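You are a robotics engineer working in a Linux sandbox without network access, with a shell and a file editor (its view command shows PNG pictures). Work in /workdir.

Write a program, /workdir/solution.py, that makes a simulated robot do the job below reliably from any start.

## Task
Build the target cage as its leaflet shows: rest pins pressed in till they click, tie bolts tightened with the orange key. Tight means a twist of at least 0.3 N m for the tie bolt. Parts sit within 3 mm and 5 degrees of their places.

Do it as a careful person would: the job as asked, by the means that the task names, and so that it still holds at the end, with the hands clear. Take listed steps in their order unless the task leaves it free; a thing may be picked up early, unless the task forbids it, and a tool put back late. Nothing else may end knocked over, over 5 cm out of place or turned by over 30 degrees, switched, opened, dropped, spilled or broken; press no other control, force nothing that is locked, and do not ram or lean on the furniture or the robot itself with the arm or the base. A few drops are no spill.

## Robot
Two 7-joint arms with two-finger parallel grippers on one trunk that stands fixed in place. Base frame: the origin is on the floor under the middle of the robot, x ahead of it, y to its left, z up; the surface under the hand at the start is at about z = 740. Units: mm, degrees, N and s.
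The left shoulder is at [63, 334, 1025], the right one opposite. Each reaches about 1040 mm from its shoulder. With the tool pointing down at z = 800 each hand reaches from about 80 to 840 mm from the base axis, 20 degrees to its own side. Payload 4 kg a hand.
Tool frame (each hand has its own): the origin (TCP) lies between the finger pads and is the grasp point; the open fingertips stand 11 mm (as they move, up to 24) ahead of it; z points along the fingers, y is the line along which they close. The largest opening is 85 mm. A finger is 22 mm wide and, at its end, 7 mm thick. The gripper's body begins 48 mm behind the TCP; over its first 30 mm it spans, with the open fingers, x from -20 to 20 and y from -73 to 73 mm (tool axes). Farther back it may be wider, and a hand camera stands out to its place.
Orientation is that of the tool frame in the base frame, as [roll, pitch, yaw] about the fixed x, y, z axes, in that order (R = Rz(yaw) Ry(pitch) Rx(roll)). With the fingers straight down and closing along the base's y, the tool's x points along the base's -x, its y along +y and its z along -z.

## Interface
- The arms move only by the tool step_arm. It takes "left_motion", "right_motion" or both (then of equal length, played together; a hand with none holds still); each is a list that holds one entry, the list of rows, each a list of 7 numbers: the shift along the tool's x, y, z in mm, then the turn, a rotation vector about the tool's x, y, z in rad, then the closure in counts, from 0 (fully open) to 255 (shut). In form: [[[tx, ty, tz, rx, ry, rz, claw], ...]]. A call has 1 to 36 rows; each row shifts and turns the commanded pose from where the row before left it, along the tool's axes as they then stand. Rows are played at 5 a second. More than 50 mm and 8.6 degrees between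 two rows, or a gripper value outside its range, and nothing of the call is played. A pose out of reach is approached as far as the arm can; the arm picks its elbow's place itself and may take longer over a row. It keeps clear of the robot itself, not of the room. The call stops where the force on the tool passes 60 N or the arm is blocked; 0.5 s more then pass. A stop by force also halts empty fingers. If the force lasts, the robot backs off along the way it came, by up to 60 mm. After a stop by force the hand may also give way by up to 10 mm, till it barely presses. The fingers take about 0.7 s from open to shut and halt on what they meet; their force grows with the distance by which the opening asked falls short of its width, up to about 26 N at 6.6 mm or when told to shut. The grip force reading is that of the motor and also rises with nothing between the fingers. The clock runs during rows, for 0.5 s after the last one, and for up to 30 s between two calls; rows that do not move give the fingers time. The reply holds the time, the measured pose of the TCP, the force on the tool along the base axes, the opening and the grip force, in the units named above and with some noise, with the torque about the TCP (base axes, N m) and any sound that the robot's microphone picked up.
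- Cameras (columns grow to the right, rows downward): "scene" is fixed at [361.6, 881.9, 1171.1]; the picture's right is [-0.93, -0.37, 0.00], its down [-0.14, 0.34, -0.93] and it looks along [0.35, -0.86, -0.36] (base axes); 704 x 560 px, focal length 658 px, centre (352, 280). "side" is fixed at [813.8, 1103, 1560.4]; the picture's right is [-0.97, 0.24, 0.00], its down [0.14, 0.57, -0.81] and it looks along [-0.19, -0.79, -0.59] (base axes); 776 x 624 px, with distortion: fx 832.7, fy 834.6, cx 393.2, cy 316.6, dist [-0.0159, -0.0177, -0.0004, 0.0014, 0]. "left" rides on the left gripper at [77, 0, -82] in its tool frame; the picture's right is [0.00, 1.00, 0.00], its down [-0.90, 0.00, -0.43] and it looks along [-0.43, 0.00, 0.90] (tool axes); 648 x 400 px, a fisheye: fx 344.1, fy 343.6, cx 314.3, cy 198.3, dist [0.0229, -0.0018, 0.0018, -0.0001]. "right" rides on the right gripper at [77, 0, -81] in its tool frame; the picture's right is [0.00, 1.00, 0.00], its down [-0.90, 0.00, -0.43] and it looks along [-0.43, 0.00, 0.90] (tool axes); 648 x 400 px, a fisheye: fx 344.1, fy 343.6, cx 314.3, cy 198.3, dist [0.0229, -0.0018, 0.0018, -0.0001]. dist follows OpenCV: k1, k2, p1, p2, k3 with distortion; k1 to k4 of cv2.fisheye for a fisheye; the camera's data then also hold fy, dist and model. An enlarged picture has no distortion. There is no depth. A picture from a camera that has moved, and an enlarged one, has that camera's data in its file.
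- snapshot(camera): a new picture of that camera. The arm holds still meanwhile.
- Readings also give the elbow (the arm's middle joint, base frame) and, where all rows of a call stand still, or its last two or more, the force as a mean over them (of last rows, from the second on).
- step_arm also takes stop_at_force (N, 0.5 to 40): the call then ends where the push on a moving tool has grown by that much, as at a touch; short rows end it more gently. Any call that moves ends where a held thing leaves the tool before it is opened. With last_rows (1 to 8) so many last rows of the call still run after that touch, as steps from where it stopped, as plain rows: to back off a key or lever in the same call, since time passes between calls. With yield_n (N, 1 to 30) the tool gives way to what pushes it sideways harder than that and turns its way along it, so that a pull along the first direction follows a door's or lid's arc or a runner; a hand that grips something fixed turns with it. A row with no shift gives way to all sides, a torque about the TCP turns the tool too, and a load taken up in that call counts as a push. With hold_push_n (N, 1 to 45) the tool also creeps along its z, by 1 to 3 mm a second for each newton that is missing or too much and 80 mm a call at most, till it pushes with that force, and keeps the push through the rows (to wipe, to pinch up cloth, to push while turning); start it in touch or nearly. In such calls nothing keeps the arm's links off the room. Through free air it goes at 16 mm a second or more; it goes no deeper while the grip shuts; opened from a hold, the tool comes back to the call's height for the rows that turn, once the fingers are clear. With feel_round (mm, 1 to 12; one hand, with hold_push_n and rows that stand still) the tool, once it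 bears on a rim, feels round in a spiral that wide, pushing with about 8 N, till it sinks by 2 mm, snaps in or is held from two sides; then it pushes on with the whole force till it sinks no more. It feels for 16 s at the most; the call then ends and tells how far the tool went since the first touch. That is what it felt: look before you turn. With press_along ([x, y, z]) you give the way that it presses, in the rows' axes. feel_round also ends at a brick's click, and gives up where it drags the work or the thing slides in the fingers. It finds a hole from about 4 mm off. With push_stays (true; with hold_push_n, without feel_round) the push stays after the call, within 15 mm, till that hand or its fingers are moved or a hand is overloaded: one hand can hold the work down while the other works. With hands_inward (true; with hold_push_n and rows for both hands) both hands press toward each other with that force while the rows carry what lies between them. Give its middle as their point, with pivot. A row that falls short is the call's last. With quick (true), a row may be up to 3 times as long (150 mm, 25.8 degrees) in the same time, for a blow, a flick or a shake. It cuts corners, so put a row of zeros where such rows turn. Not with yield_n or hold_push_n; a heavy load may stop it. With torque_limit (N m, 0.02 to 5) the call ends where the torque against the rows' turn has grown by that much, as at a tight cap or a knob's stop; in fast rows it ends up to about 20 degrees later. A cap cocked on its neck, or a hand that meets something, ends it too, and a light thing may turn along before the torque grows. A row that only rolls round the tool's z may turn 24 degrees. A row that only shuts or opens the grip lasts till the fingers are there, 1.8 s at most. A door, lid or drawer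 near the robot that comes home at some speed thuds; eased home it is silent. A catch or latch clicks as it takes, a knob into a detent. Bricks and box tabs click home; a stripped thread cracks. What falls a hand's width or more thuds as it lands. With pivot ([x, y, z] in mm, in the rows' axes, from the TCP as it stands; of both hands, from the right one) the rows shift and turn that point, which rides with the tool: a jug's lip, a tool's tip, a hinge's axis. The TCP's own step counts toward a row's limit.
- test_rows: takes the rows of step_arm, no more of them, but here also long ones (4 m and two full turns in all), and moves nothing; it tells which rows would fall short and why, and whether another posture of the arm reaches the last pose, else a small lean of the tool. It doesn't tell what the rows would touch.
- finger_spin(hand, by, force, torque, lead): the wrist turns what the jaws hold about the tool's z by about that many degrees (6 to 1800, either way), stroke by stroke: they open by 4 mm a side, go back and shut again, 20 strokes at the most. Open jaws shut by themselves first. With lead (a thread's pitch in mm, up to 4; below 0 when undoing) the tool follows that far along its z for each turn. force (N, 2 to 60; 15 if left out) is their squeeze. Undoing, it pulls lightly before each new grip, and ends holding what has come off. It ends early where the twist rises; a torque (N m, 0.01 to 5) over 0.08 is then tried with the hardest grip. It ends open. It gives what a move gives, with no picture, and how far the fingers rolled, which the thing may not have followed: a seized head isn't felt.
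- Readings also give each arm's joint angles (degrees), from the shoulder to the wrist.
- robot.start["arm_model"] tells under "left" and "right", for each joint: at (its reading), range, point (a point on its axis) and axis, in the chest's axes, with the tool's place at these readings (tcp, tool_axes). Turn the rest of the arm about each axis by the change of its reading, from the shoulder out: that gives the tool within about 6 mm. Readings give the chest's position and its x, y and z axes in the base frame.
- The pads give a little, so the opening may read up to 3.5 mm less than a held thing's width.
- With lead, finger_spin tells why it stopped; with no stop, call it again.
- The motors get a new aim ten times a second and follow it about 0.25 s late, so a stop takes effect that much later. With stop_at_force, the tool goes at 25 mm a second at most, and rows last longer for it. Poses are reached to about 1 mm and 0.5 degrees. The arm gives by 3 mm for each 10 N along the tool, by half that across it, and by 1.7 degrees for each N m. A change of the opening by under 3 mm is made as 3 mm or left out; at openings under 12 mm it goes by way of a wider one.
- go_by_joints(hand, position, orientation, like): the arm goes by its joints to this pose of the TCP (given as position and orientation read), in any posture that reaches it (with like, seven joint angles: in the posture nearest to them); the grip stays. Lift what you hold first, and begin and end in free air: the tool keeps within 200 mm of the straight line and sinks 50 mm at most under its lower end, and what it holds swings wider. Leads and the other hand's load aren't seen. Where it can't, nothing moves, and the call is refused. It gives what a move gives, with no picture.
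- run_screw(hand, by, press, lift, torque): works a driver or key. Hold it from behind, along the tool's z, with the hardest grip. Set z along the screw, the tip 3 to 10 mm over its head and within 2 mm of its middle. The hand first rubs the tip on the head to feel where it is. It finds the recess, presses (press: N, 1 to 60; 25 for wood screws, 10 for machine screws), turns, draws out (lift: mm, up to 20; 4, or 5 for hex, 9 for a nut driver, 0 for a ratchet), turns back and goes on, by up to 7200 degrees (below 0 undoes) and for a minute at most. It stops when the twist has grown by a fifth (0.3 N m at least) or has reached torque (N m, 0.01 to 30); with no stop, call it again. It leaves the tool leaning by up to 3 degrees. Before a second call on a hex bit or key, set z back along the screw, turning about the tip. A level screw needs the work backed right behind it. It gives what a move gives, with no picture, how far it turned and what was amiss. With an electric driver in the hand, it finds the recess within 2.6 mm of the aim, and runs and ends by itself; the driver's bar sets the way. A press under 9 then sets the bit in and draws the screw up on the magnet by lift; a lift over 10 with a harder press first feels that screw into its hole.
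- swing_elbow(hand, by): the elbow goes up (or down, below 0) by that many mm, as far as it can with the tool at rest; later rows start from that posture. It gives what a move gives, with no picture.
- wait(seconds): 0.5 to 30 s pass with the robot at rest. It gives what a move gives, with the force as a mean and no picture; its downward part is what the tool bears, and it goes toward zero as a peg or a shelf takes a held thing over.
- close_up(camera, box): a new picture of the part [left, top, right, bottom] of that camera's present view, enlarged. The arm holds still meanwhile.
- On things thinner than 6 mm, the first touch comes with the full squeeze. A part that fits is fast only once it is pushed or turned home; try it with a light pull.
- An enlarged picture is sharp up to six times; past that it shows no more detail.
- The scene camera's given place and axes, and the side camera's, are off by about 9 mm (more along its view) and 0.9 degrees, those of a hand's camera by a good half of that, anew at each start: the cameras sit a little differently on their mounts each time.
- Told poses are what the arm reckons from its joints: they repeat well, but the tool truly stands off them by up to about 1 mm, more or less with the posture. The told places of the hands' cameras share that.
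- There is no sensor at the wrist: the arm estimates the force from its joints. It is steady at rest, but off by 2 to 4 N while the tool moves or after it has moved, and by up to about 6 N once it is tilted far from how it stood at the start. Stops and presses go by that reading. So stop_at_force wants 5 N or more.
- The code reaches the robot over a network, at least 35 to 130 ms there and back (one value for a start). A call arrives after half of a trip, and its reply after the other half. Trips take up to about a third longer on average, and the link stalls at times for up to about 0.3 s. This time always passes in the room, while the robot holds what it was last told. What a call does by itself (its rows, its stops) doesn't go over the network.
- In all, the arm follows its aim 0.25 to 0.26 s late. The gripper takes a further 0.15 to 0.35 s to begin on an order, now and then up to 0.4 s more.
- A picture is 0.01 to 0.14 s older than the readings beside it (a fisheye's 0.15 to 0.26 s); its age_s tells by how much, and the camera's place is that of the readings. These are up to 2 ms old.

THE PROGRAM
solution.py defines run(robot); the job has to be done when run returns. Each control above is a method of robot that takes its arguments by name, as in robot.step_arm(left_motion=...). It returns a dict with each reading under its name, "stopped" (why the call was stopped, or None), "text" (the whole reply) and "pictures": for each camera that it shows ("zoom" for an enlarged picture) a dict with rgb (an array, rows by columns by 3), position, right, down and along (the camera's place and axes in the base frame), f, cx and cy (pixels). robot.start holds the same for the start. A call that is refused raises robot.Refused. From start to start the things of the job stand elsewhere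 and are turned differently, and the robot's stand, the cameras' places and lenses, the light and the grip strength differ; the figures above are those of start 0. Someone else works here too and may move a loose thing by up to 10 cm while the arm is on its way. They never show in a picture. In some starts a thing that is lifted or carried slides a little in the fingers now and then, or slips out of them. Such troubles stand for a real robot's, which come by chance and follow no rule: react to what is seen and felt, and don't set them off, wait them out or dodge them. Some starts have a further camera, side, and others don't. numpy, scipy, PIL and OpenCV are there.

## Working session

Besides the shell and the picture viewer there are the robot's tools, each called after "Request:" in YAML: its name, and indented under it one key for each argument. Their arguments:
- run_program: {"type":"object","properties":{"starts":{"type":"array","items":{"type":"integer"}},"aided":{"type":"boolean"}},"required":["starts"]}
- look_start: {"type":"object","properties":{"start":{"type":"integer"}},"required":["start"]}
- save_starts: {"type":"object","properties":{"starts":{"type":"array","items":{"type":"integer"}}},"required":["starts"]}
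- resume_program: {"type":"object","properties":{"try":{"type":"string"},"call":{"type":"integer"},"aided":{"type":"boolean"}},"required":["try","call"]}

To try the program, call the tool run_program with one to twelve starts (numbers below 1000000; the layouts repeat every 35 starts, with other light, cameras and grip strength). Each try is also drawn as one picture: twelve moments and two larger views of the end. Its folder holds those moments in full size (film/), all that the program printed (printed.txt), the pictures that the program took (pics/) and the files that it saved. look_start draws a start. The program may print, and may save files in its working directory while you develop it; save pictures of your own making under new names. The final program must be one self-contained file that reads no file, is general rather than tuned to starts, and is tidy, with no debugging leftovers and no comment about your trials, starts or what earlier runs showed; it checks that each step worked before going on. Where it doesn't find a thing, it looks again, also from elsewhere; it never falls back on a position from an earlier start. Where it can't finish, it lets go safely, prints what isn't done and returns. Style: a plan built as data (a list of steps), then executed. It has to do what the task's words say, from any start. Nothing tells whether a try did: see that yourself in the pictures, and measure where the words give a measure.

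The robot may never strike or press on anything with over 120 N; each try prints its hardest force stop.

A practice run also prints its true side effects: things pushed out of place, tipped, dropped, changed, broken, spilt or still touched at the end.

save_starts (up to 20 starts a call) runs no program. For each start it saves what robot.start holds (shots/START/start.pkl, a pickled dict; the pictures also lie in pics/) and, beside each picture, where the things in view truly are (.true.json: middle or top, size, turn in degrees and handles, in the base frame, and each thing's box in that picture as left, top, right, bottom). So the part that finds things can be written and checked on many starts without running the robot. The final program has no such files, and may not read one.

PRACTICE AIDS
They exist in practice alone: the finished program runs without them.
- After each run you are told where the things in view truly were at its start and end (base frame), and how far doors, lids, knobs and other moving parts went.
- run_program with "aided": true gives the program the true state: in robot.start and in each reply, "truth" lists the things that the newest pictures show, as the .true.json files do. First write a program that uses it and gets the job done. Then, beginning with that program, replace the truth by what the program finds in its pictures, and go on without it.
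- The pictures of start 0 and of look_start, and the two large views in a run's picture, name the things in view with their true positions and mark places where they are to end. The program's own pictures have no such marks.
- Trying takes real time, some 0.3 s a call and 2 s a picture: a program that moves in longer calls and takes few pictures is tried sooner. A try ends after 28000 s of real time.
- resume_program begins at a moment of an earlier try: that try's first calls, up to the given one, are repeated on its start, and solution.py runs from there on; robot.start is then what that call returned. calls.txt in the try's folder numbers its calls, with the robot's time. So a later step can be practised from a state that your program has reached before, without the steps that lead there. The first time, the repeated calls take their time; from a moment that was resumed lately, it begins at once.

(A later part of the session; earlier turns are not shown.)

```bash
cd /workdir && ls -la . src dev runs && wc -l src/* && cat src/a_geometry.py src/b_shapes.py
```

```text
.:
total 84
drwxr-xr-x  9 agent agent  4096 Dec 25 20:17 .
drwxr-xr-x 22 root  root   4096 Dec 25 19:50 ..
drwxr-xr-x  3 agent agent  4096 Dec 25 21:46 dev
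drwxr-xr-x  2 agent agent  4096 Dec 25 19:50 pics
drwxr-xr-x 28 agent agent  4096 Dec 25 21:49 runs
drwxr-xr-x 37 agent agent  4096 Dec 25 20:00 shots
-rw-r--r--  1 agent agent 47826 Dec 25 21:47 solution.py
drwxr-xr-x  2 agent agent  4096 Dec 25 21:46 src
drwxr-xr-x  3 agent agent  4096 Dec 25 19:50 start0
drwxr-xr-x  2 agent agent  4096 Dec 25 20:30 v

dev:
total 144
drwxr-xr-x 3 agent agent  4096 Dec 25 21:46 .
drwxr-xr-x 9 agent agent  4096 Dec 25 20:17 ..
-rw-r--r-- 1 agent agent   450 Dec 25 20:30 C7.pkl
-rw-r--r-- 1 agent agent  3142 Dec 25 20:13 ba0.py
-rw-r--r-- 1 agent agent 23000 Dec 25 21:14 base_old.py
-rw-r--r-- 1 agent agent  2712 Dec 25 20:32 e1.py
-rw-r--r-- 1 agent agent  1826 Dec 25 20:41 e2.py
-rw-r--r-- 1 agent agent  1695 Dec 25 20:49 e3.py
-rw-r--r-- 1 agent agent  1514 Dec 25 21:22 e4.py
-rw-r--r-- 1 agent agent  2045 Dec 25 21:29 e5.py
-rw-r--r-- 1 agent agent  1092 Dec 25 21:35 e6.py
-rw-r--r-- 1 agent agent  3384 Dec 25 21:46 e7.py
-rw-r--r-- 1 agent agent   790 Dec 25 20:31 grip.py
-rw-r--r-- 1 agent agent  1313 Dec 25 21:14 lay.py
-rw-r--r-- 1 agent agent  3242 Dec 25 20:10 lib0.py
-rw-r--r-- 1 agent agent  5377 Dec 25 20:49 lib1.py
-rw-r--r-- 1 agent agent  3534 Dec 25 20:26 meas.py
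-rw-r--r-- 1 agent agent  1802 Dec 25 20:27 meas2.py
-rw-r--r-- 1 agent agent  3041 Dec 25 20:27 meas3.py
-rw-r--r-- 1 agent agent  1289 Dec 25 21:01 meas4.py
-rw-r--r-- 1 agent agent  2317 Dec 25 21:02 meas5.py
-rw-r--r-- 1 agent agent   975 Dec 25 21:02 meas6.py
-rw-r--r-- 1 agent agent  1180 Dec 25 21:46 mock0.py
-rw-r--r-- 1 agent agent   744 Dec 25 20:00 mont.py
-rw-r--r-- 1 agent agent   268 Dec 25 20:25 pm.py
drwxr-xr-x 2 agent agent  4096 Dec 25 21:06 src_old
-rw-r--r-- 1 agent agent  1259 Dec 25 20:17 t1.py
-rw-r--r-- 1 agent agent   863 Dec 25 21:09 t2.py
-rw-r--r-- 1 agent agent   870 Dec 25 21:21 t3.py
-rw-r--r-- 1 agent agent  1560 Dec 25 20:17 tools.py

runs:
total 112
drwxr-xr-x 28 agent agent 4096 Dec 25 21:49 .
drwxr-xr-x  9 agent agent 4096 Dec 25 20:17 ..
drwxr-xr-x  4 agent agent 4096 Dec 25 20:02 003_start0
drwxr-xr-x  4 agent agent 4096 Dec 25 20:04 004_start0
drwxr-xr-x  4 agent agent 4096 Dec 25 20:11 005_start0
drwxr-xr-x  4 agent agent 4096 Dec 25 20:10 005_start7
drwxr-xr-x  4 agent agent 4096 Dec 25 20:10 005_start8
drwxr-xr-x  4 agent agent 4096 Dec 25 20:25 006_start7
drwxr-xr-x  4 agent agent 4096 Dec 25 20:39 007_start7
drwxr-xr-x  4 agent agent 4096 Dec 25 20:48 008_start7
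drwxr-xr-x  4 agent agent 4096 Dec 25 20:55 009_start7
drwxr-xr-x  4 agent agent 4096 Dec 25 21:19 010_start7
drwxr-xr-x  4 agent agent 4096 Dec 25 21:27 011_start42
drwxr-xr-x  4 agent agent 4096 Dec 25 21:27 011_start7
drwxr-xr-x  4 agent agent 4096 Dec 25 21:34 012_start42
drwxr-xr-x  4 agent agent 4096 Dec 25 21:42 013_start42
drwxr-xr-x  4 agent agent 4096 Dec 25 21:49 014_start0
drwxr-xr-x  4 agent agent 4096 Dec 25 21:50 014_start10
drwxr-xr-x  4 agent agent 4096 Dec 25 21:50 014_start12
drwxr-xr-x  4 agent agent 4096 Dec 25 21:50 014_start13
drwxr-xr-x  4 agent agent 4096 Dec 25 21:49 014_start17
drwxr-xr-x  4 agent agent 4096 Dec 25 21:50 014_start2
drwxr-xr-x  4 agent agent 4096 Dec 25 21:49 014_start24
drwxr-xr-x  4 agent agent 4096 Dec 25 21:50 014_start26
drwxr-xr-x  4 agent agent 4096 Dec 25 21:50 014_start28
drwxr-xr-x  4 agent agent 4096 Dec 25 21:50 014_start33
drwxr-xr-x  4 agent agent 4096 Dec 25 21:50 014_start34
drwxr-xr-x  4 agent agent 4096 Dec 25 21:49 014_start5

src:
total 60
drwxr-xr-x 2 agent agent  4096 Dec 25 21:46 .
drwxr-xr-x 9 agent agent  4096 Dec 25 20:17 ..
-rw-r--r-- 1 agent agent  3005 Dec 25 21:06 a_geometry.py
-rw-r--r-- 1 agent agent 11412 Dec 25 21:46 b_shapes.py
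-rw-r--r-- 1 agent agent 14655 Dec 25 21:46 c_vision.py
-rw-r--r-- 1 agent agent  7223 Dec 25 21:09 d_arms.py
-rw-r--r-- 1 agent agent  3867 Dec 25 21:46 e_bench.py
-rw-r--r-- 1 agent agent  4280 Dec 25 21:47 f_routes.py
  116 src/a_geometry.py
  223 src/b_shapes.py
  272 src/c_vision.py
  138 src/d_arms.py
   98 src/e_bench.py
   80 src/f_routes.py
  927 total
"""Builds the target cage: rest pins, two storeys of posts and bars, tie bolts.

All lengths are mm and all angles degrees, unless a name says otherwise. Poses are 4 x 4 matrices in the base frame.
"""
import functools
import itertools
from dataclasses import dataclass, field

import cv2
import numpy as np
from scipy.spatial import ConvexHull
from scipy.spatial.transform import Rotation

UP = np.array([0.0, 0.0, 1.0])


class Trouble(Exception):
    """A step did not work out."""


# ---------------------------------------------------------------- geometry

def unit(v):
    v = np.asarray(v, float)
    return v / np.maximum(np.linalg.norm(v, axis=-1, keepdims=True), 1e-12)


def wrap(angle, period=360.0):
    return (angle + period / 2) % period - period / 2


def azimuth(v):
    v = np.asarray(v)
    return np.degrees(np.arctan2(v[..., 1], v[..., 0]))


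def level(angle):
    """The level unit vector with this azimuth."""
    a = np.radians(angle)
    return np.stack([np.cos(a), np.sin(a), np.zeros_like(a)], -1)


def pose(position=(0, 0, 0), axes=None):
    T = np.eye(4)
    T[:3, 3] = position
    if axes is not None:
        T[:3, :3] = axes
    return T


def turn(axis, angle):
    return pose(axes=Rotation.from_euler(axis, angle, degrees=True).as_matrix())


def upright(position, yaw=0.0):
    return pose(position) @ turn("z", yaw)


def inverse(T):
    return pose(-T[:3, :3].T @ T[:3, 3], T[:3, :3].T)


def carry(T, points):
    return np.asarray(points, float) @ T[:3, :3].T + T[:3, 3]


def shifted(T, by):
    return pose(by) @ T


def raised(T, by):
    return shifted(T, UP * by)


def twisted(T, twist):
    """T shifted by twist[:3] and turned about its own origin by the rotation vector twist[3:] (base axes, rad)."""
    return pose(T[:3, 3] + twist[:3], Rotation.from_rotvec(twist[3:]).as_matrix() @ T[:3, :3])


def twist_between(A, B):
    return np.r_[B[:3, 3] - A[:3, 3], Rotation.from_matrix(B[:3, :3] @ A[:3, :3].T).as_rotvec()]


def distance(A, B):
    return float(np.linalg.norm(A[:3, 3] - B[:3, 3]))


def angle_between(a, b):
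    return np.degrees(np.arccos(np.clip(np.sum(unit(a) * unit(b), -1), -1, 1)))


def lean(T):
    return float(angle_between(T[:3, 2], UP))


def yaw_of(T):
    return float(azimuth(T[:3, 0]))


def aligned(T, direction):
    """T turned the shortest way about its origin so that its z points along direction."""
    axis = np.cross(T[:3, 2], unit(direction))
    return twisted(T, np.r_[0, 0, 0, unit(axis) * np.radians(angle_between(T[:3, 2], direction))])


def tool_pose(position, heading, tilt=0.0, roll=0.0):
    """Fingers down with the camera toward heading; tilt leans the wrist away from the camera's side."""
    axes = Rotation.from_euler("ZYX", [heading, -tilt, roll], degrees=True).as_matrix() * [1, -1, -1]
    return pose(position, axes)


def tool_angles(T):
    heading, pitch, roll = Rotation.from_matrix(T[:3, :3] * [1, -1, -1]).as_euler("ZYX", degrees=True)
    return np.array([heading, -pitch, roll])


# ---------------------------------------------------------------- shapes of the things

GREY, WARM = 0, 1
DARK, LIGHT, EITHER = 1, -1, 0


def circle(radius, sides=24):
    return radius * level(np.arange(sides) * 360.0 / sides)[:, :2]


def rectangle(half_x, half_y, corner=0.0):
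    if not corner:
        return np.array([(half_x, half_y), (-half_x, half_y), (-half_x, -half_y), (half_x, -half_y)], float)
    centres = rectangle(half_x - corner, half_y - corner)
    return np.vstack([c + corner * level(90.0 * k + np.linspace(0, 90, 4))[:, :2] for k, c in enumerate(centres)])


class Shape:
    """Convex solids (they hide things and stand in the way) and the edges that a picture may show of them.

    An edge has a channel (GREY or WARM) and a tone: whether the thing is DARK or LIGHT in it beside what surrounds it.
    """

    def __init__(self, spacing=1.5):
        self.spacing, self.solids, self.rings, self.rows = spacing, [], [], []

    def edge(self, a, b, face_1, face_2, outward, channel, tone, outline_only, group):
        count = max(1, round(np.linalg.norm(b - a) / self.spacing))
        for s in (np.arange(count) + 0.5) / count:
            self.rows.append(np.r_[a + s * (b - a), unit(b - a), face_1, face_2, outward, channel, tone, outline_only, group])

    def loft(self, sections, tone=None, channel=GREY, rims=(), centre=(0, 0), group=0):
        """A solid through the sections (z, outline); rims lists those whose edge shows even inside the outline."""
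        rings = [np.c_[outline + centre, np.full(len(outline), z)] for z, outline in sections]
        self.solids.append(np.unique(np.round(ConvexHull(np.vstack(rings)).equations, 5), axis=0))
        self.rings.append(np.array(rings))
        if tone is None:
            return self
        sides = len(rings[0])
        faces = [np.tile(-UP, (sides, 1))]
        faces += [unit(np.cross(np.roll(a, -1, 0) - a, b - a)) for a, b in zip(rings, rings[1:])]
        faces += [np.tile(UP, (sides, 1))]
        for i, ring in enumerate(rings):
            for k in range(sides):
                a, b = faces[i][k], faces[i + 1][k]
                self.edge(ring[k], ring[(k + 1) % sides], a, b, unit(a + b), channel, tone, i not in rims, group + 1 + i)
                if i + 1 < len(rings):
                    a, b = faces[i + 1][k - 1], faces[i + 1][k]
                    self.edge(ring[k], rings[i + 1][k], a, b, unit(a + b), channel, tone, True, group)
        return self

    def lathe(self, profile, tone=None, channel=GREY, rims=(), group=0):
        return self.loft([(z, circle(r)) for z, r in profile], tone, channel, rims, group=group)

    def block(self, half_x, half_y, low, high, centre=(0, 0)):
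        return self.loft([(low, rectangle(half_x, half_y)), (high, rectangle(half_x, half_y))], centre=centre)

    def mark(self, centre, normal, outline, tone, channel=GREY, group=0):
        """A flat figure on a face: a hole, a dot, a stripe."""
        ring = carry(aligned(pose(centre), normal) if normal[2] > -0.99 else pose(centre) @ turn("x", 180),
                     np.c_[outline, np.zeros(len(outline))])
        for a, b in zip(ring, np.roll(ring, -1, 0)):
            self.edge(a, b, normal, normal, unit(np.cross(b - a, normal)), channel, tone, False, group)
        return self

    def done(self):
        rows = np.array(self.rows).reshape(-1, 19)
        self.point, self.tangent, self.face_1, self.face_2, self.outward = (rows[:, k:k + 3] for k in range(0, 15, 3))
        self.channel, self.tone, self.outline_only, self.group = rows[:, 15:].T.astype(int)
        self.corners = [rings.reshape(-1, 3) for rings in self.rings]
        self.hull = np.vstack(self.corners)
        self.middles = np.array([corners.mean(0) for corners in self.corners])
        self.radii = np.array([np.linalg.norm(c - middle, axis=1).max() for c, middle in zip(self.corners, self.middles)])
        return self

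    def add(self, other, T):
        """Takes in a finished shape at this pose."""
        for planes, rings in zip(other.solids, other.rings):
            self.solids.append(planes @ inverse(T))
            self.rings.append(carry(T, rings))
        vectors = [v @ T[:3, :3].T for v in (other.tangent, other.face_1, other.face_2, other.outward)]
        self.rows.extend(np.column_stack([carry(T, other.point), *vectors, other.channel, other.tone, other.outline_only,
                                          other.group]))
        return self

    @functools.lru_cache(None)
    def skin(self, spacing):
        """Points all over the solids' surfaces, their corners among them."""
        points = []
        for rings in self.rings:
            rings = np.array([np.broadcast_to(rings[0].mean(0), rings[0].shape), *rings,
                              np.broadcast_to(rings[-1].mean(0), rings[0].shape)])
            for a, b in zip(rings, rings[1:]):
                for ring in np.linspace(a, b, 2 + int(np.linalg.norm(b - a, axis=1).max() / spacing)):
                    for p, q in zip(ring, np.roll(ring, -1, 0)):
                        points.append(np.linspace(p, q, 1 + int(np.linalg.norm(q - p) / spacing), endpoint=False))
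        points = np.vstack(points)
        return np.vstack([self.hull, points[np.unique(np.round(points / spacing), axis=0, return_index=True)[1]]])


MARKS = 90
PLATE_THICKNESS, STAND_THICKNESS, RACK_THICKNESS = 14.0, 12.0, 30.0
CORNER_HOLES = [(-80.0, -36.0), (80.0, -36.0), (80.0, 36.0), (-80.0, 36.0)]
PIN_HOLES = [(-34.0, -12.0), (34.0, -12.0), (0.0, 16.0)]
STAND_HOLES = [(x, y) for x in (-87.0, -29.0, 29.0, 87.0) for y in (-29.0, 29.0)]
RACK_PINS = [(-70.0, -44.0), (-70.0, 0.0), (-70.0, 44.0)]
RACK_BOLTS = [(x, y) for x in (80.0, 140.0) for y in (-32.0, 32.0)]
RACK_DEPTH = 26.0
POST_BODY, SPIGOT, BAR_HEIGHT = 45.0, 7.0, 16.0
PIN_BODY, PIN_STEM = 33.0, 10.0
BOLT_HEAD, BOLT_WASHER, BOLT_LENGTH = 8.0, 9.8, 141.0
KEY_LENGTH = 85.5
DOT = 3.15


def plate_shape():
    """Origin in the middle of the top face, as with the stand."""
    shape = Shape().loft([(-PLATE_THICKNESS, rectangle(100, 55, 8)), (0, rectangle(100, 55, 8))])
    for hole in CORNER_HOLES:
        shape.mark((*hole, 0), UP, circle(7.5, 32), DARK, group=MARKS)
    for hole in PIN_HOLES:
        shape.mark((*hole, 0), UP, circle(4.42), DARK, group=MARKS)
    return shape.mark((0, -49, 0.1), UP, rectangle(50, 2.95), LIGHT, WARM).done()


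def stand_shape():
    shape = Shape(3.0).loft([(-STAND_THICKNESS, rectangle(111, 52, 6)), (0, rectangle(111, 52, 6))])
    for hole in STAND_HOLES:
        shape.mark((*hole, 0), UP, circle(8.0), DARK, group=MARKS)
    return shape.done()


def rack_shape():
    """Origin on the top face, at the key's hole."""
    outline = rectangle(125, 60, 6) + (35, 0)
    shape = Shape(4.0).loft([(-RACK_THICKNESS, outline), (0, outline)], EITHER, rims=(1,))
    for hole, radius in [((0, 0), 4.1), *((h, 4.9) for h in RACK_PINS), *((h, 4.75) for h in RACK_BOLTS)]:
        shape.mark((*hole, 0), UP, circle(radius, 16), DARK, group=MARKS)
    return shape.done()


def leaflet_shape():
    """Origin on the table under the middle of the lower edge, y toward the back; known by its view from above."""
    sheet = pose((0, 0, 2)) @ turn("x", 65)
    shape = Shape(3.0).loft([(0, rectangle(202, 78) + (0, 77)), (275, rectangle(202, 13) + (0, 142))])
    normal = sheet[:3, 2]
    shape.mark(carry(sheet, (101, 48, 1)), normal, rectangle(61, 34, 4), DARK)
    shape.mark(carry(sheet, (101, 48, 1)), normal, rectangle(41, 14.6), LIGHT)
    for x, y in PIN_HOLES:
        shape.mark(carry(sheet, (101 + 0.61 * x, 48 + 0.61 * y, 1)), normal, circle(4.5), LIGHT, WARM, MARKS)
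    return shape.done()


def post_shape():
    """Origin in the middle, z along the post, x through a corner of the hexagon."""
    shoulder, end = POST_BODY / 2, POST_BODY / 2 + SPIGOT
    shape = Shape().loft([(0.4 - shoulder, circle(12.69, 6)), (shoulder - 0.4, circle(12.69, 6))], DARK)
    shape.lathe([(shoulder - 0.4, 7.0), (end - 1.1, 7.0), (end, 5.9)], EITHER, group=10)
    shape.lathe([(-end, 5.9), (1.1 - end, 7.0), (0.4 - shoulder, 7.0)], EITHER, group=20)
    for k in range(6):
        normal = level(30.0 + 60 * k)
        shape.mark(normal * 11.2 - UP * 10 * (-1) ** k, normal, circle(DOT, 16), LIGHT, group=MARKS)
    for side in (1, -1):
        shape.mark(UP * side * end, UP * side, circle(4.7), DARK, group=MARKS + 1)
    return shape.done()


def bar_shape(half_span, dots):
    """Origin in the middle, x along the bar, z along its holes."""
    outline, half = rectangle(half_span + 13, 12, 3), BAR_HEIGHT / 2
    shape = Shape(2.0).loft([(-half, outline), (half, outline)], DARK)
    for x in dots:
        for normal, depth in ((UP, half + 0.3), (level(90.0), 12.2), (level(-90.0), 12.2)):
            shape.mark((x, 0, 0) + normal * depth, normal, circle(DOT, 16), LIGHT, group=MARKS)
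    for x, side in itertools.product((-half_span, half_span), (1, -1)):
        shape.mark((x, 0, side * half), UP * side, circle(7.75), EITHER, group=30)
    return shape.done()


def pin_shape():
    """Origin on top of the red cap."""
    shape = Shape(1.0).lathe([(-PIN_BODY, 6.9), (-11, 6.9)], EITHER)
    shape.lathe([(-11, 7.25), (-3.5, 7.25), (-1, 6.0), (0, 3.5)], LIGHT, WARM, rims=(0,), group=MARKS)
    return shape.lathe([(-PIN_BODY - PIN_STEM, 3.0), (1 - PIN_BODY - PIN_STEM, 4.0), (-PIN_BODY, 4.0)], EITHER, group=10).done()


def bolt_shape():
    """Origin on top of the head."""
    shape = Shape().lathe([(-BOLT_LENGTH, 3.2), (0.8 - BOLT_LENGTH, 3.85), (-BOLT_WASHER, 3.85)], DARK)
    shape.lathe([(-BOLT_WASHER, 10.45), (-BOLT_HEAD, 10.45)], DARK, group=MARKS)
    shape.lathe([(-BOLT_HEAD, 6.5), (-0.5, 6.5), (0, 6.0)], EITHER, group=20)
    return shape.mark((0, 0, 0), UP, circle(3.65), DARK, group=30).done()


def key_shape():
    """Origin in the middle of the handle, x along it."""
    wide, narrow = rectangle(29.8, 7.85, 5), rectangle(27.05, 5.1, 2.3)
    shape = Shape().loft([(-10.5, narrow), (-7.2, wide), (7.2, wide), (10.5, narrow)], LIGHT, WARM, group=MARKS)
    return shape.lathe([(-KEY_LENGTH, 3.25), (-10.5, 3.25)], EITHER).done()


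def finger_tip(opening):
    """How far the fingertips stand ahead of the TCP."""
    return np.sqrt(57.15 ** 2 - (opening / 2 - 4.7) ** 2) - 32.7


@functools.lru_cache(None)
def hand_shape(opening, closed=None):
    """The hand up to the wrist, in the tool frame; with closed, all that the fingers sweep between the two openings."""
    inner = opening if closed is None else closed
    y, shut, tip, back = opening / 2, inner / 2, finger_tip(inner), finger_tip(opening)
    shape = Shape()
    for side in (1, -1):
        def strip(half_x, low, high):
            return rectangle(half_x, (high - low) / 2) + (0, side * (high + low) / 2)
        shape.loft([(back - 38, strip(11, shut, y + 7)), (tip, strip(11, shut, y + 7))])
        shape.loft([(back - 38, strip(9, y + 7, y + 14)), (tip - 5, strip(9, y + 7, y + 14))])
        shape.loft([(-66, strip(20, 8, 64 + y / 4)), (back - 43, strip(15, shut - 1, y + 32)),
                    (back - 35, strip(14, shut, y + 14))])
    shape.loft([(-108, rectangle(36, 62)), (-70, rectangle(21, 66 + y / 5)), (-48, rectangle(20, 20))])
    shape.loft([(-330, circle(47, 12)), (-105, circle(45, 12))])
    shape.block(24, 24, -120, -78, (79, 0)).block(13, 22, -140, -92, (-51, 0)).block(26, 47, -185, -138, (66, 0))
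    return shape.done()
```

```bash
cd /workdir && cat src/c_vision.py
```

```text
# ---------------------------------------------------------------- pictures, and fitting shapes to them

def told_pose(picture):
    u, _, v = np.linalg.svd(np.array([picture["right"], picture["down"], picture["along"]]).T)
    return pose(picture["position"], u @ v)


class View:
    """A picture, the pose of its camera (axes: right, down, along) and the (shape, pose) pairs that block its sight."""

    def __init__(self, picture, camera=None, screens=()):
        self.pose = told_pose(picture) if camera is None else camera
        self.screens = list(screens)
        self.focal = np.array([picture["f"], picture.get("fy", picture["f"])])
        self.centre = np.array([picture["cx"], picture["cy"]])
        self.lens = picture["dist"] if picture.get("model") == "fisheye" else None
        self.size = np.array(picture["rgb"].shape[1::-1])
        self.rgb = cv2.GaussianBlur(picture["rgb"].astype(np.float32), (0, 0), 0.7)
        red, blue = self.rgb[..., 0], self.rgb[..., 2]
        self.channels = [self.rgb.mean(2), 200 * (red - blue) / (red + blue + 40)]

    def cues(self):
        """From 0 to 1 in each pixel: how much darker, and how much warmer in colour, it is than its surroundings."""
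        window = np.ones((int(0.2 * self.focal[0]),) * 2, np.uint8)
        grey, warm = self.channels
        ground = cv2.blur(cv2.morphologyEx(grey, cv2.MORPH_CLOSE, window), (9, 9))
        return [np.clip((0.75 - grey / (ground + 1)) / 0.3, 0, 1), np.clip((warm - np.median(warm) - 20) / 40, 0, 1)]

    def open_pixels(self, screens=()):
        """1 where none of the screens is in the picture."""
        mask = np.ones(self.size[::-1], np.float32)
        for shape, T in self.screens + list(screens):
            for corners in shape.corners:
                points = carry(T, corners)
                if (carry(inverse(self.pose), points)[:, 2] > 5).all():
                    outline = cv2.convexHull(self.project(points).round().astype(np.int32))
                    cv2.fillConvexPoly(mask, outline, 0.0)
        return cv2.erode(mask, np.ones((5, 5), np.uint8))

    @property
    def eye(self):
        return self.pose[:3, 3]

    def project(self, points):
        q = carry(inverse(self.pose), points)
        if self.lens is None:
            return self.centre + self.focal * q[..., :2] / np.maximum(q[..., 2:], 1e-3)
        angle = np.arctan2(np.linalg.norm(q[..., :2], axis=-1), q[..., 2])
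        bent = angle * np.polyval(np.r_[self.lens[::-1], 1], angle ** 2)
        return self.centre + self.focal * unit(q[..., :2]) * bent[..., None]

    def rays(self, pixels):
        flat = (np.asarray(pixels, float) - self.centre) / self.focal
        if self.lens is None:
            return unit(np.concatenate([flat, np.ones_like(flat[..., :1])], -1)) @ self.pose[:3, :3].T
        angle = bent = np.linalg.norm(flat, axis=-1, keepdims=True)
        for _ in range(5):
            angle = bent / np.polyval(np.r_[self.lens[::-1], 1], angle ** 2)
        return np.concatenate([unit(flat) * np.sin(angle), np.cos(angle)], -1) @ self.pose[:3, :3].T

    def on_level(self, pixels, z):
        rays = self.rays(pixels)
        return self.eye + rays * (z - self.eye[2]) / np.minimum(rays[..., 2:], -1e-3)

    def inside(self, pixels, margin=0.0):
        return np.all((pixels >= margin) & (pixels <= self.size - 1 - margin), -1)


def sample(image, pixels):
    pixels = np.asarray(pixels, np.float32)
    flat = pixels.reshape(-1, 2)
    padded = np.pad(flat, ((0, -len(flat) % 1024), (0, 0))).reshape(-1, 1024, 2)
    values = cv2.remap(image, padded, None, cv2.INTER_LINEAR, borderMode=cv2.BORDER_REPLICATE)
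    return values.reshape(-1, *image.shape[2:])[:len(flat)].reshape(pixels.shape[:-1] + image.shape[2:])


def hidden(shape, T, eye, points, margin):
    """Which points the shape, grown by margin, hides from the eye."""
    result = np.zeros(len(points), bool)
    start, steps = carry(inverse(T), eye), (points - eye) @ T[:3, :3]
    lengths, middles = np.linalg.norm(steps, axis=1), shape.middles - start
    ahead = middles @ (steps / lengths[:, None]).T
    nearest = np.clip(ahead, 0, lengths)
    passes = np.sum(middles ** 2, 1)[:, None] - 2 * ahead * nearest + nearest ** 2 < (shape.radii[:, None] + 2) ** 2
    for planes, near in zip(shape.solids, passes):
        near = np.flatnonzero(near & ~result)
        if len(near):
            rate = steps[near] @ planes[:, :3].T
            cut = (margin - planes[:, 3] - planes[:, :3] @ start) / np.where(np.abs(rate) < 1e-9, 1e-9, rate)
            enter = np.where(rate < -1e-9, cut, 0).max(1)
            leave = np.where(rate < -1e-9, 1, cut).min(1)
            result[near] = enter < np.minimum(leave, 1 - max(margin, 0) * 3 / lengths[near])
    return result


def visible_edges(shape, T, view, screens):
    """Indices of the shape's edge points that the view should show."""
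    sight = unit(carry(inverse(T), view.eye) - shape.point)
    facing_1, facing_2 = np.sum(sight * shape.face_1, 1), np.sum(sight * shape.face_2, 1)
    shown = np.where(shape.outline_only, facing_1 * facing_2 < 0, np.maximum(facing_1, facing_2) > 0.25)
    index = np.flatnonzero(shown & (np.abs(np.sum(sight * shape.tangent, 1)) < 0.97))
    points = carry(T, shape.point[index])
    keep = view.inside(view.project(points), 4)
    index, points = index[keep], points[keep]
    covered = hidden(shape, T, view.eye, points, -0.12)
    for other, place in list(screens) + view.screens:
        covered |= hidden(other, place, view.eye, points, 0.5)
    return index[~covered]


@dataclass
class Matches:
    """Edge points found in a picture: each has to lie in a plane through the camera."""
    index: np.ndarray
    normal: np.ndarray
    found: np.ndarray
    eye: np.ndarray
    pixel: float


def match_edges(shape, T, view, index, reach):
    points = carry(T, shape.point[index])
    pixels = view.project(points)
    along = unit(view.project(points + 0.1 * shape.tangent[index] @ T[:3, :3].T) - pixels)
    across = along[:, ::-1] * [1, -1]
    outward = view.project(points + 0.1 * shape.outward[index] @ T[:3, :3].T) - pixels
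    across *= np.where(np.sum(across * outward, 1) < 0, -1, 1)[:, None]
    pixel = float(np.median(np.linalg.norm(points - view.eye, axis=1)) / view.focal[0])
    width = int(np.ceil(reach / pixel)) + 1
    offsets = np.arange(-width - 2, width + 3)
    grid = pixels[:, None, None] + offsets[:, None, None] * across[:, None, None] + \
        np.array([-1.0, 0, 1])[:, None] * along[:, None, None]
    warm = shape.channel[index][:, None] == WARM
    profile = np.where(warm, *(sample(view.channels[c], grid).mean(2) for c in (WARM, GREY)))
    slope = (profile[:, 2:] - profile[:, :-2]) / 2
    tone = shape.tone[index][:, None]
    slope = np.where(tone == EITHER, np.abs(slope), slope * tone)
    peak = slope[:, 1:-1]
    contrast = peak / np.where(warm, 150, profile[:, 2:-2] + 50)
    valid = (peak >= slope[:, :-2]) & (peak > slope[:, 2:]) & (contrast > 0.022)
    merit = valid * np.sqrt(np.clip(contrast, 0, 0.25)) * np.exp(-0.7 * (offsets[2:-2] / width) ** 2)
    best, rows = merit.argmax(1), np.arange(len(index))
    before, at, after = (slope[rows, best + k] for k in range(3))
    offset = offsets[2:-2][best] + 0.5 * (before - after) / np.minimum(before - 2 * at + after, -1e-6)
    spot = pixels + across * np.clip(offset, -width - 1, width + 1)[:, None]
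    normal = unit(np.cross(view.rays(spot), view.rays(spot + along)))
    normal *= np.sign(np.sum(normal * (view.rays(spot + across) - view.rays(spot)), 1))[:, None]
    return Matches(index, normal, merit[rows, best] > 0, view.eye, pixel)


def misfit(shape, T, matches):
    """The edge points' distances from their planes, and how these change with a twist of T."""
    points = carry(T, shape.point[matches.index])
    rates = np.c_[matches.normal, np.cross(points - T[:3, 3], matches.normal)]
    return np.sum(matches.normal * (points - matches.eye), 1), rates


@dataclass
class Fit:
    pose: np.ndarray
    support: float = 0.0
    mark_support: float = 0.0
    count: int = 0
    information: np.ndarray = field(default_factory=lambda: np.zeros((6, 6)))


def known_to(shifts, turns, axes=np.eye(3)):
    """The information matrix of a pose that is known to these mm along, and degrees about, the given axes."""
    frame = np.kron(np.eye(2), axes)
    return frame @ np.diag(1 / np.r_[shifts, np.radians(turns)] ** 2) @ frame.T


def spread(side, height, tilt, spin):
    return known_to((side, side, height), (tilt, tilt, spin))


def fit_shape(shape, guess, views, prior, reach, screens=(), start=None):
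    """Moves the shape from start (or guess) till its edges lie on the pictures' edges; prior ties it to guess."""
    T, result = guess if start is None else start, Fit(guess)
    finest = max(0.3, 1.2 * np.mean([np.linalg.norm(v.eye - T[:3, 3]) / v.focal[0] for v in views]))
    rounds = max(1, int(np.ceil(np.log(max(reach / finest, 1)) / np.log(1.6))))
    for width in np.r_[reach, np.geomspace(max(reach, finest), finest, rounds + 1)]:
        indices = [visible_edges(shape, T, view, screens) for view in views]
        found = [match_edges(shape, T, view, index, width) for view, index in zip(views, indices) if len(index) > 5]
        if not found:
            return Fit(guess)
        for _ in range(3):
            errors, rates = (np.concatenate(a) for a in zip(*(misfit(shape, T, m) for m in found)))
            weights = np.concatenate([m.found * np.where(shape.tone[m.index] == EITHER, 0.4, 1.0) for m in found])
            weights = weights / (1 + (errors / (0.4 * width)) ** 2) ** 2 / max(width, finest) ** 2
            information = rates.T @ (rates * weights[:, None])
            pull = rates.T @ (errors * weights) + prior @ twist_between(guess, T)
            T = twisted(T, -np.linalg.solve(information + prior, pull))
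        good = np.concatenate([m.found for m in found]) & (np.abs(errors) < finest)
        marks = np.concatenate([shape.group[m.index] >= MARKS for m in found])
        result = Fit(T, good.mean(), good[marks].mean() if marks.any() else 0.0, int(good.sum()), information)
    return result


def seat_camera(views, shape, guesses, prior):
    """How the camera truly sits (as a pose in its told frame) and where the shape is, from its fit in each view."""
    thing, correction = guesses[0], np.zeros(6)
    told, sights = [view.pose for view in views], [inverse(v.pose) @ g for v, g in zip(views, guesses)]
    mounting = spread(6, 6, 0.7, 0.7)
    for reach in (4.0, 1.5, 1.0):
        normal = np.zeros((12, 12))
        normal[:6, :6], normal[6:, 6:] = prior, mounting
        pull = np.r_[prior @ twist_between(thing, guesses[0]), -mounting @ correction]
        for k, view in enumerate(views):
            fit = fit_shape(shape, view.pose @ sights[k], [view], spread(10, 10, 1.5, 5), reach)
            sights[k] = inverse(view.pose) @ fit.pose
            if fit.support > 0.6:
                axes, lever = view.pose[:3, :3], fit.pose[:3, 3] - view.eye
                rates = np.c_[np.eye(6), -np.block([[axes, np.cross(axes.T, lever).T], [np.zeros((3, 3)), axes]])]
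                doubt = np.linalg.inv(fit.information + spread(50, 50, 9, 9)) + np.linalg.inv(spread(0.3, 0.3, 0.06, 0.06))
                normal += rates.T @ np.linalg.solve(doubt, rates)
                pull += rates.T @ np.linalg.solve(doubt, twist_between(thing, fit.pose))
        step = np.linalg.solve(normal, pull)
        thing, correction = twisted(thing, step[:6]), correction + step[6:]
        for view, camera in zip(views, told):
            view.pose = camera @ twisted(np.eye(4), correction)
    return twisted(np.eye(4), correction), thing, float(np.sqrt(np.diag(np.linalg.inv(normal))[6:9].max()))


class Chart:
    """The bench from above, put together from several views: what is dark or warm at each height."""

    def __init__(self, views, centre, half, screens=(), cell=2.0):
        self.cell, steps = cell, np.arange(-half, half + 1, cell)
        self.grid = np.stack(np.meshgrid(steps + centre[0], steps + centre[1]), -1)
        self.views = [(view, view.open_pixels(screens)) for view in views]
        self.layers = {}

    def layer(self, channel, z):
        """The cue where nearly all views agree on it; half where no view shows the spot."""
        if (channel, z) not in self.layers:
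            points = np.dstack([self.grid, np.full(self.grid.shape[:2], z)])
            total, weights = np.zeros((2, *self.grid.shape[:2]), np.float32)
            for view, mask in self.views:
                pixels = cv2.resize(view.project(points[::2, ::2]), None, fx=2, fy=2)[:points.shape[0], :points.shape[1]]
                cue = sample(view.cues[channel], pixels)
                weight = sample(mask, pixels) * view.inside(pixels) * (1.3 - cue) / np.sum((points - view.eye) ** 2, -1)
                total, weights = total + weight * cue, weights + weight
            self.layers[channel, z] = (total / np.maximum(weights, 1e-12)).astype(np.float32)
        return self.layers[channel, z]

    def kernel(self, outlines, yaw):
        """Weights that give a cue's mean inside the outlines less its mean just around them."""
        half = int(max(np.linalg.norm(outline, axis=1).max() for outline in outlines) / self.cell) + 6
        inside = np.zeros((2 * half + 1,) * 2, np.uint8)
        for outline in outlines:
            corners = outline @ turn("z", yaw)[:2, :2].T / self.cell + half
            cv2.fillPoly(inside, [(16 * corners).round().astype(np.int32)], 1, shift=4)
        ring = cv2.dilate(inside, np.ones((7, 7), np.uint8)) - cv2.dilate(inside, np.ones((3, 3), np.uint8))
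        return (inside / inside.sum() - ring / ring.sum()).astype(np.float32)

    def peaks(self, pattern, table, yaws, count):
        """The best (score, pose on the table) for a pattern of (channel, height, outlines) patches."""
        best = np.full(self.grid.shape[:2], -1.0, np.float32)
        best_yaw = np.zeros_like(best)
        for yaw in yaws:
            score = sum(cv2.filter2D(self.layer(channel, table + height), -1, self.kernel(outlines, yaw))
                        for channel, height, outlines in pattern) / len(pattern)
            best_yaw[score > best] = yaw
            best = np.maximum(best, score)
        found = []
        for _ in range(count):
            row, column = np.unravel_index(best.argmax(), best.shape)
            found.append((float(best[row, column]), upright((*self.grid[row, column], table), best_yaw[row, column])))
            cv2.circle(best, (int(column), int(row)), 6, -1.0, -1)
        return found
```

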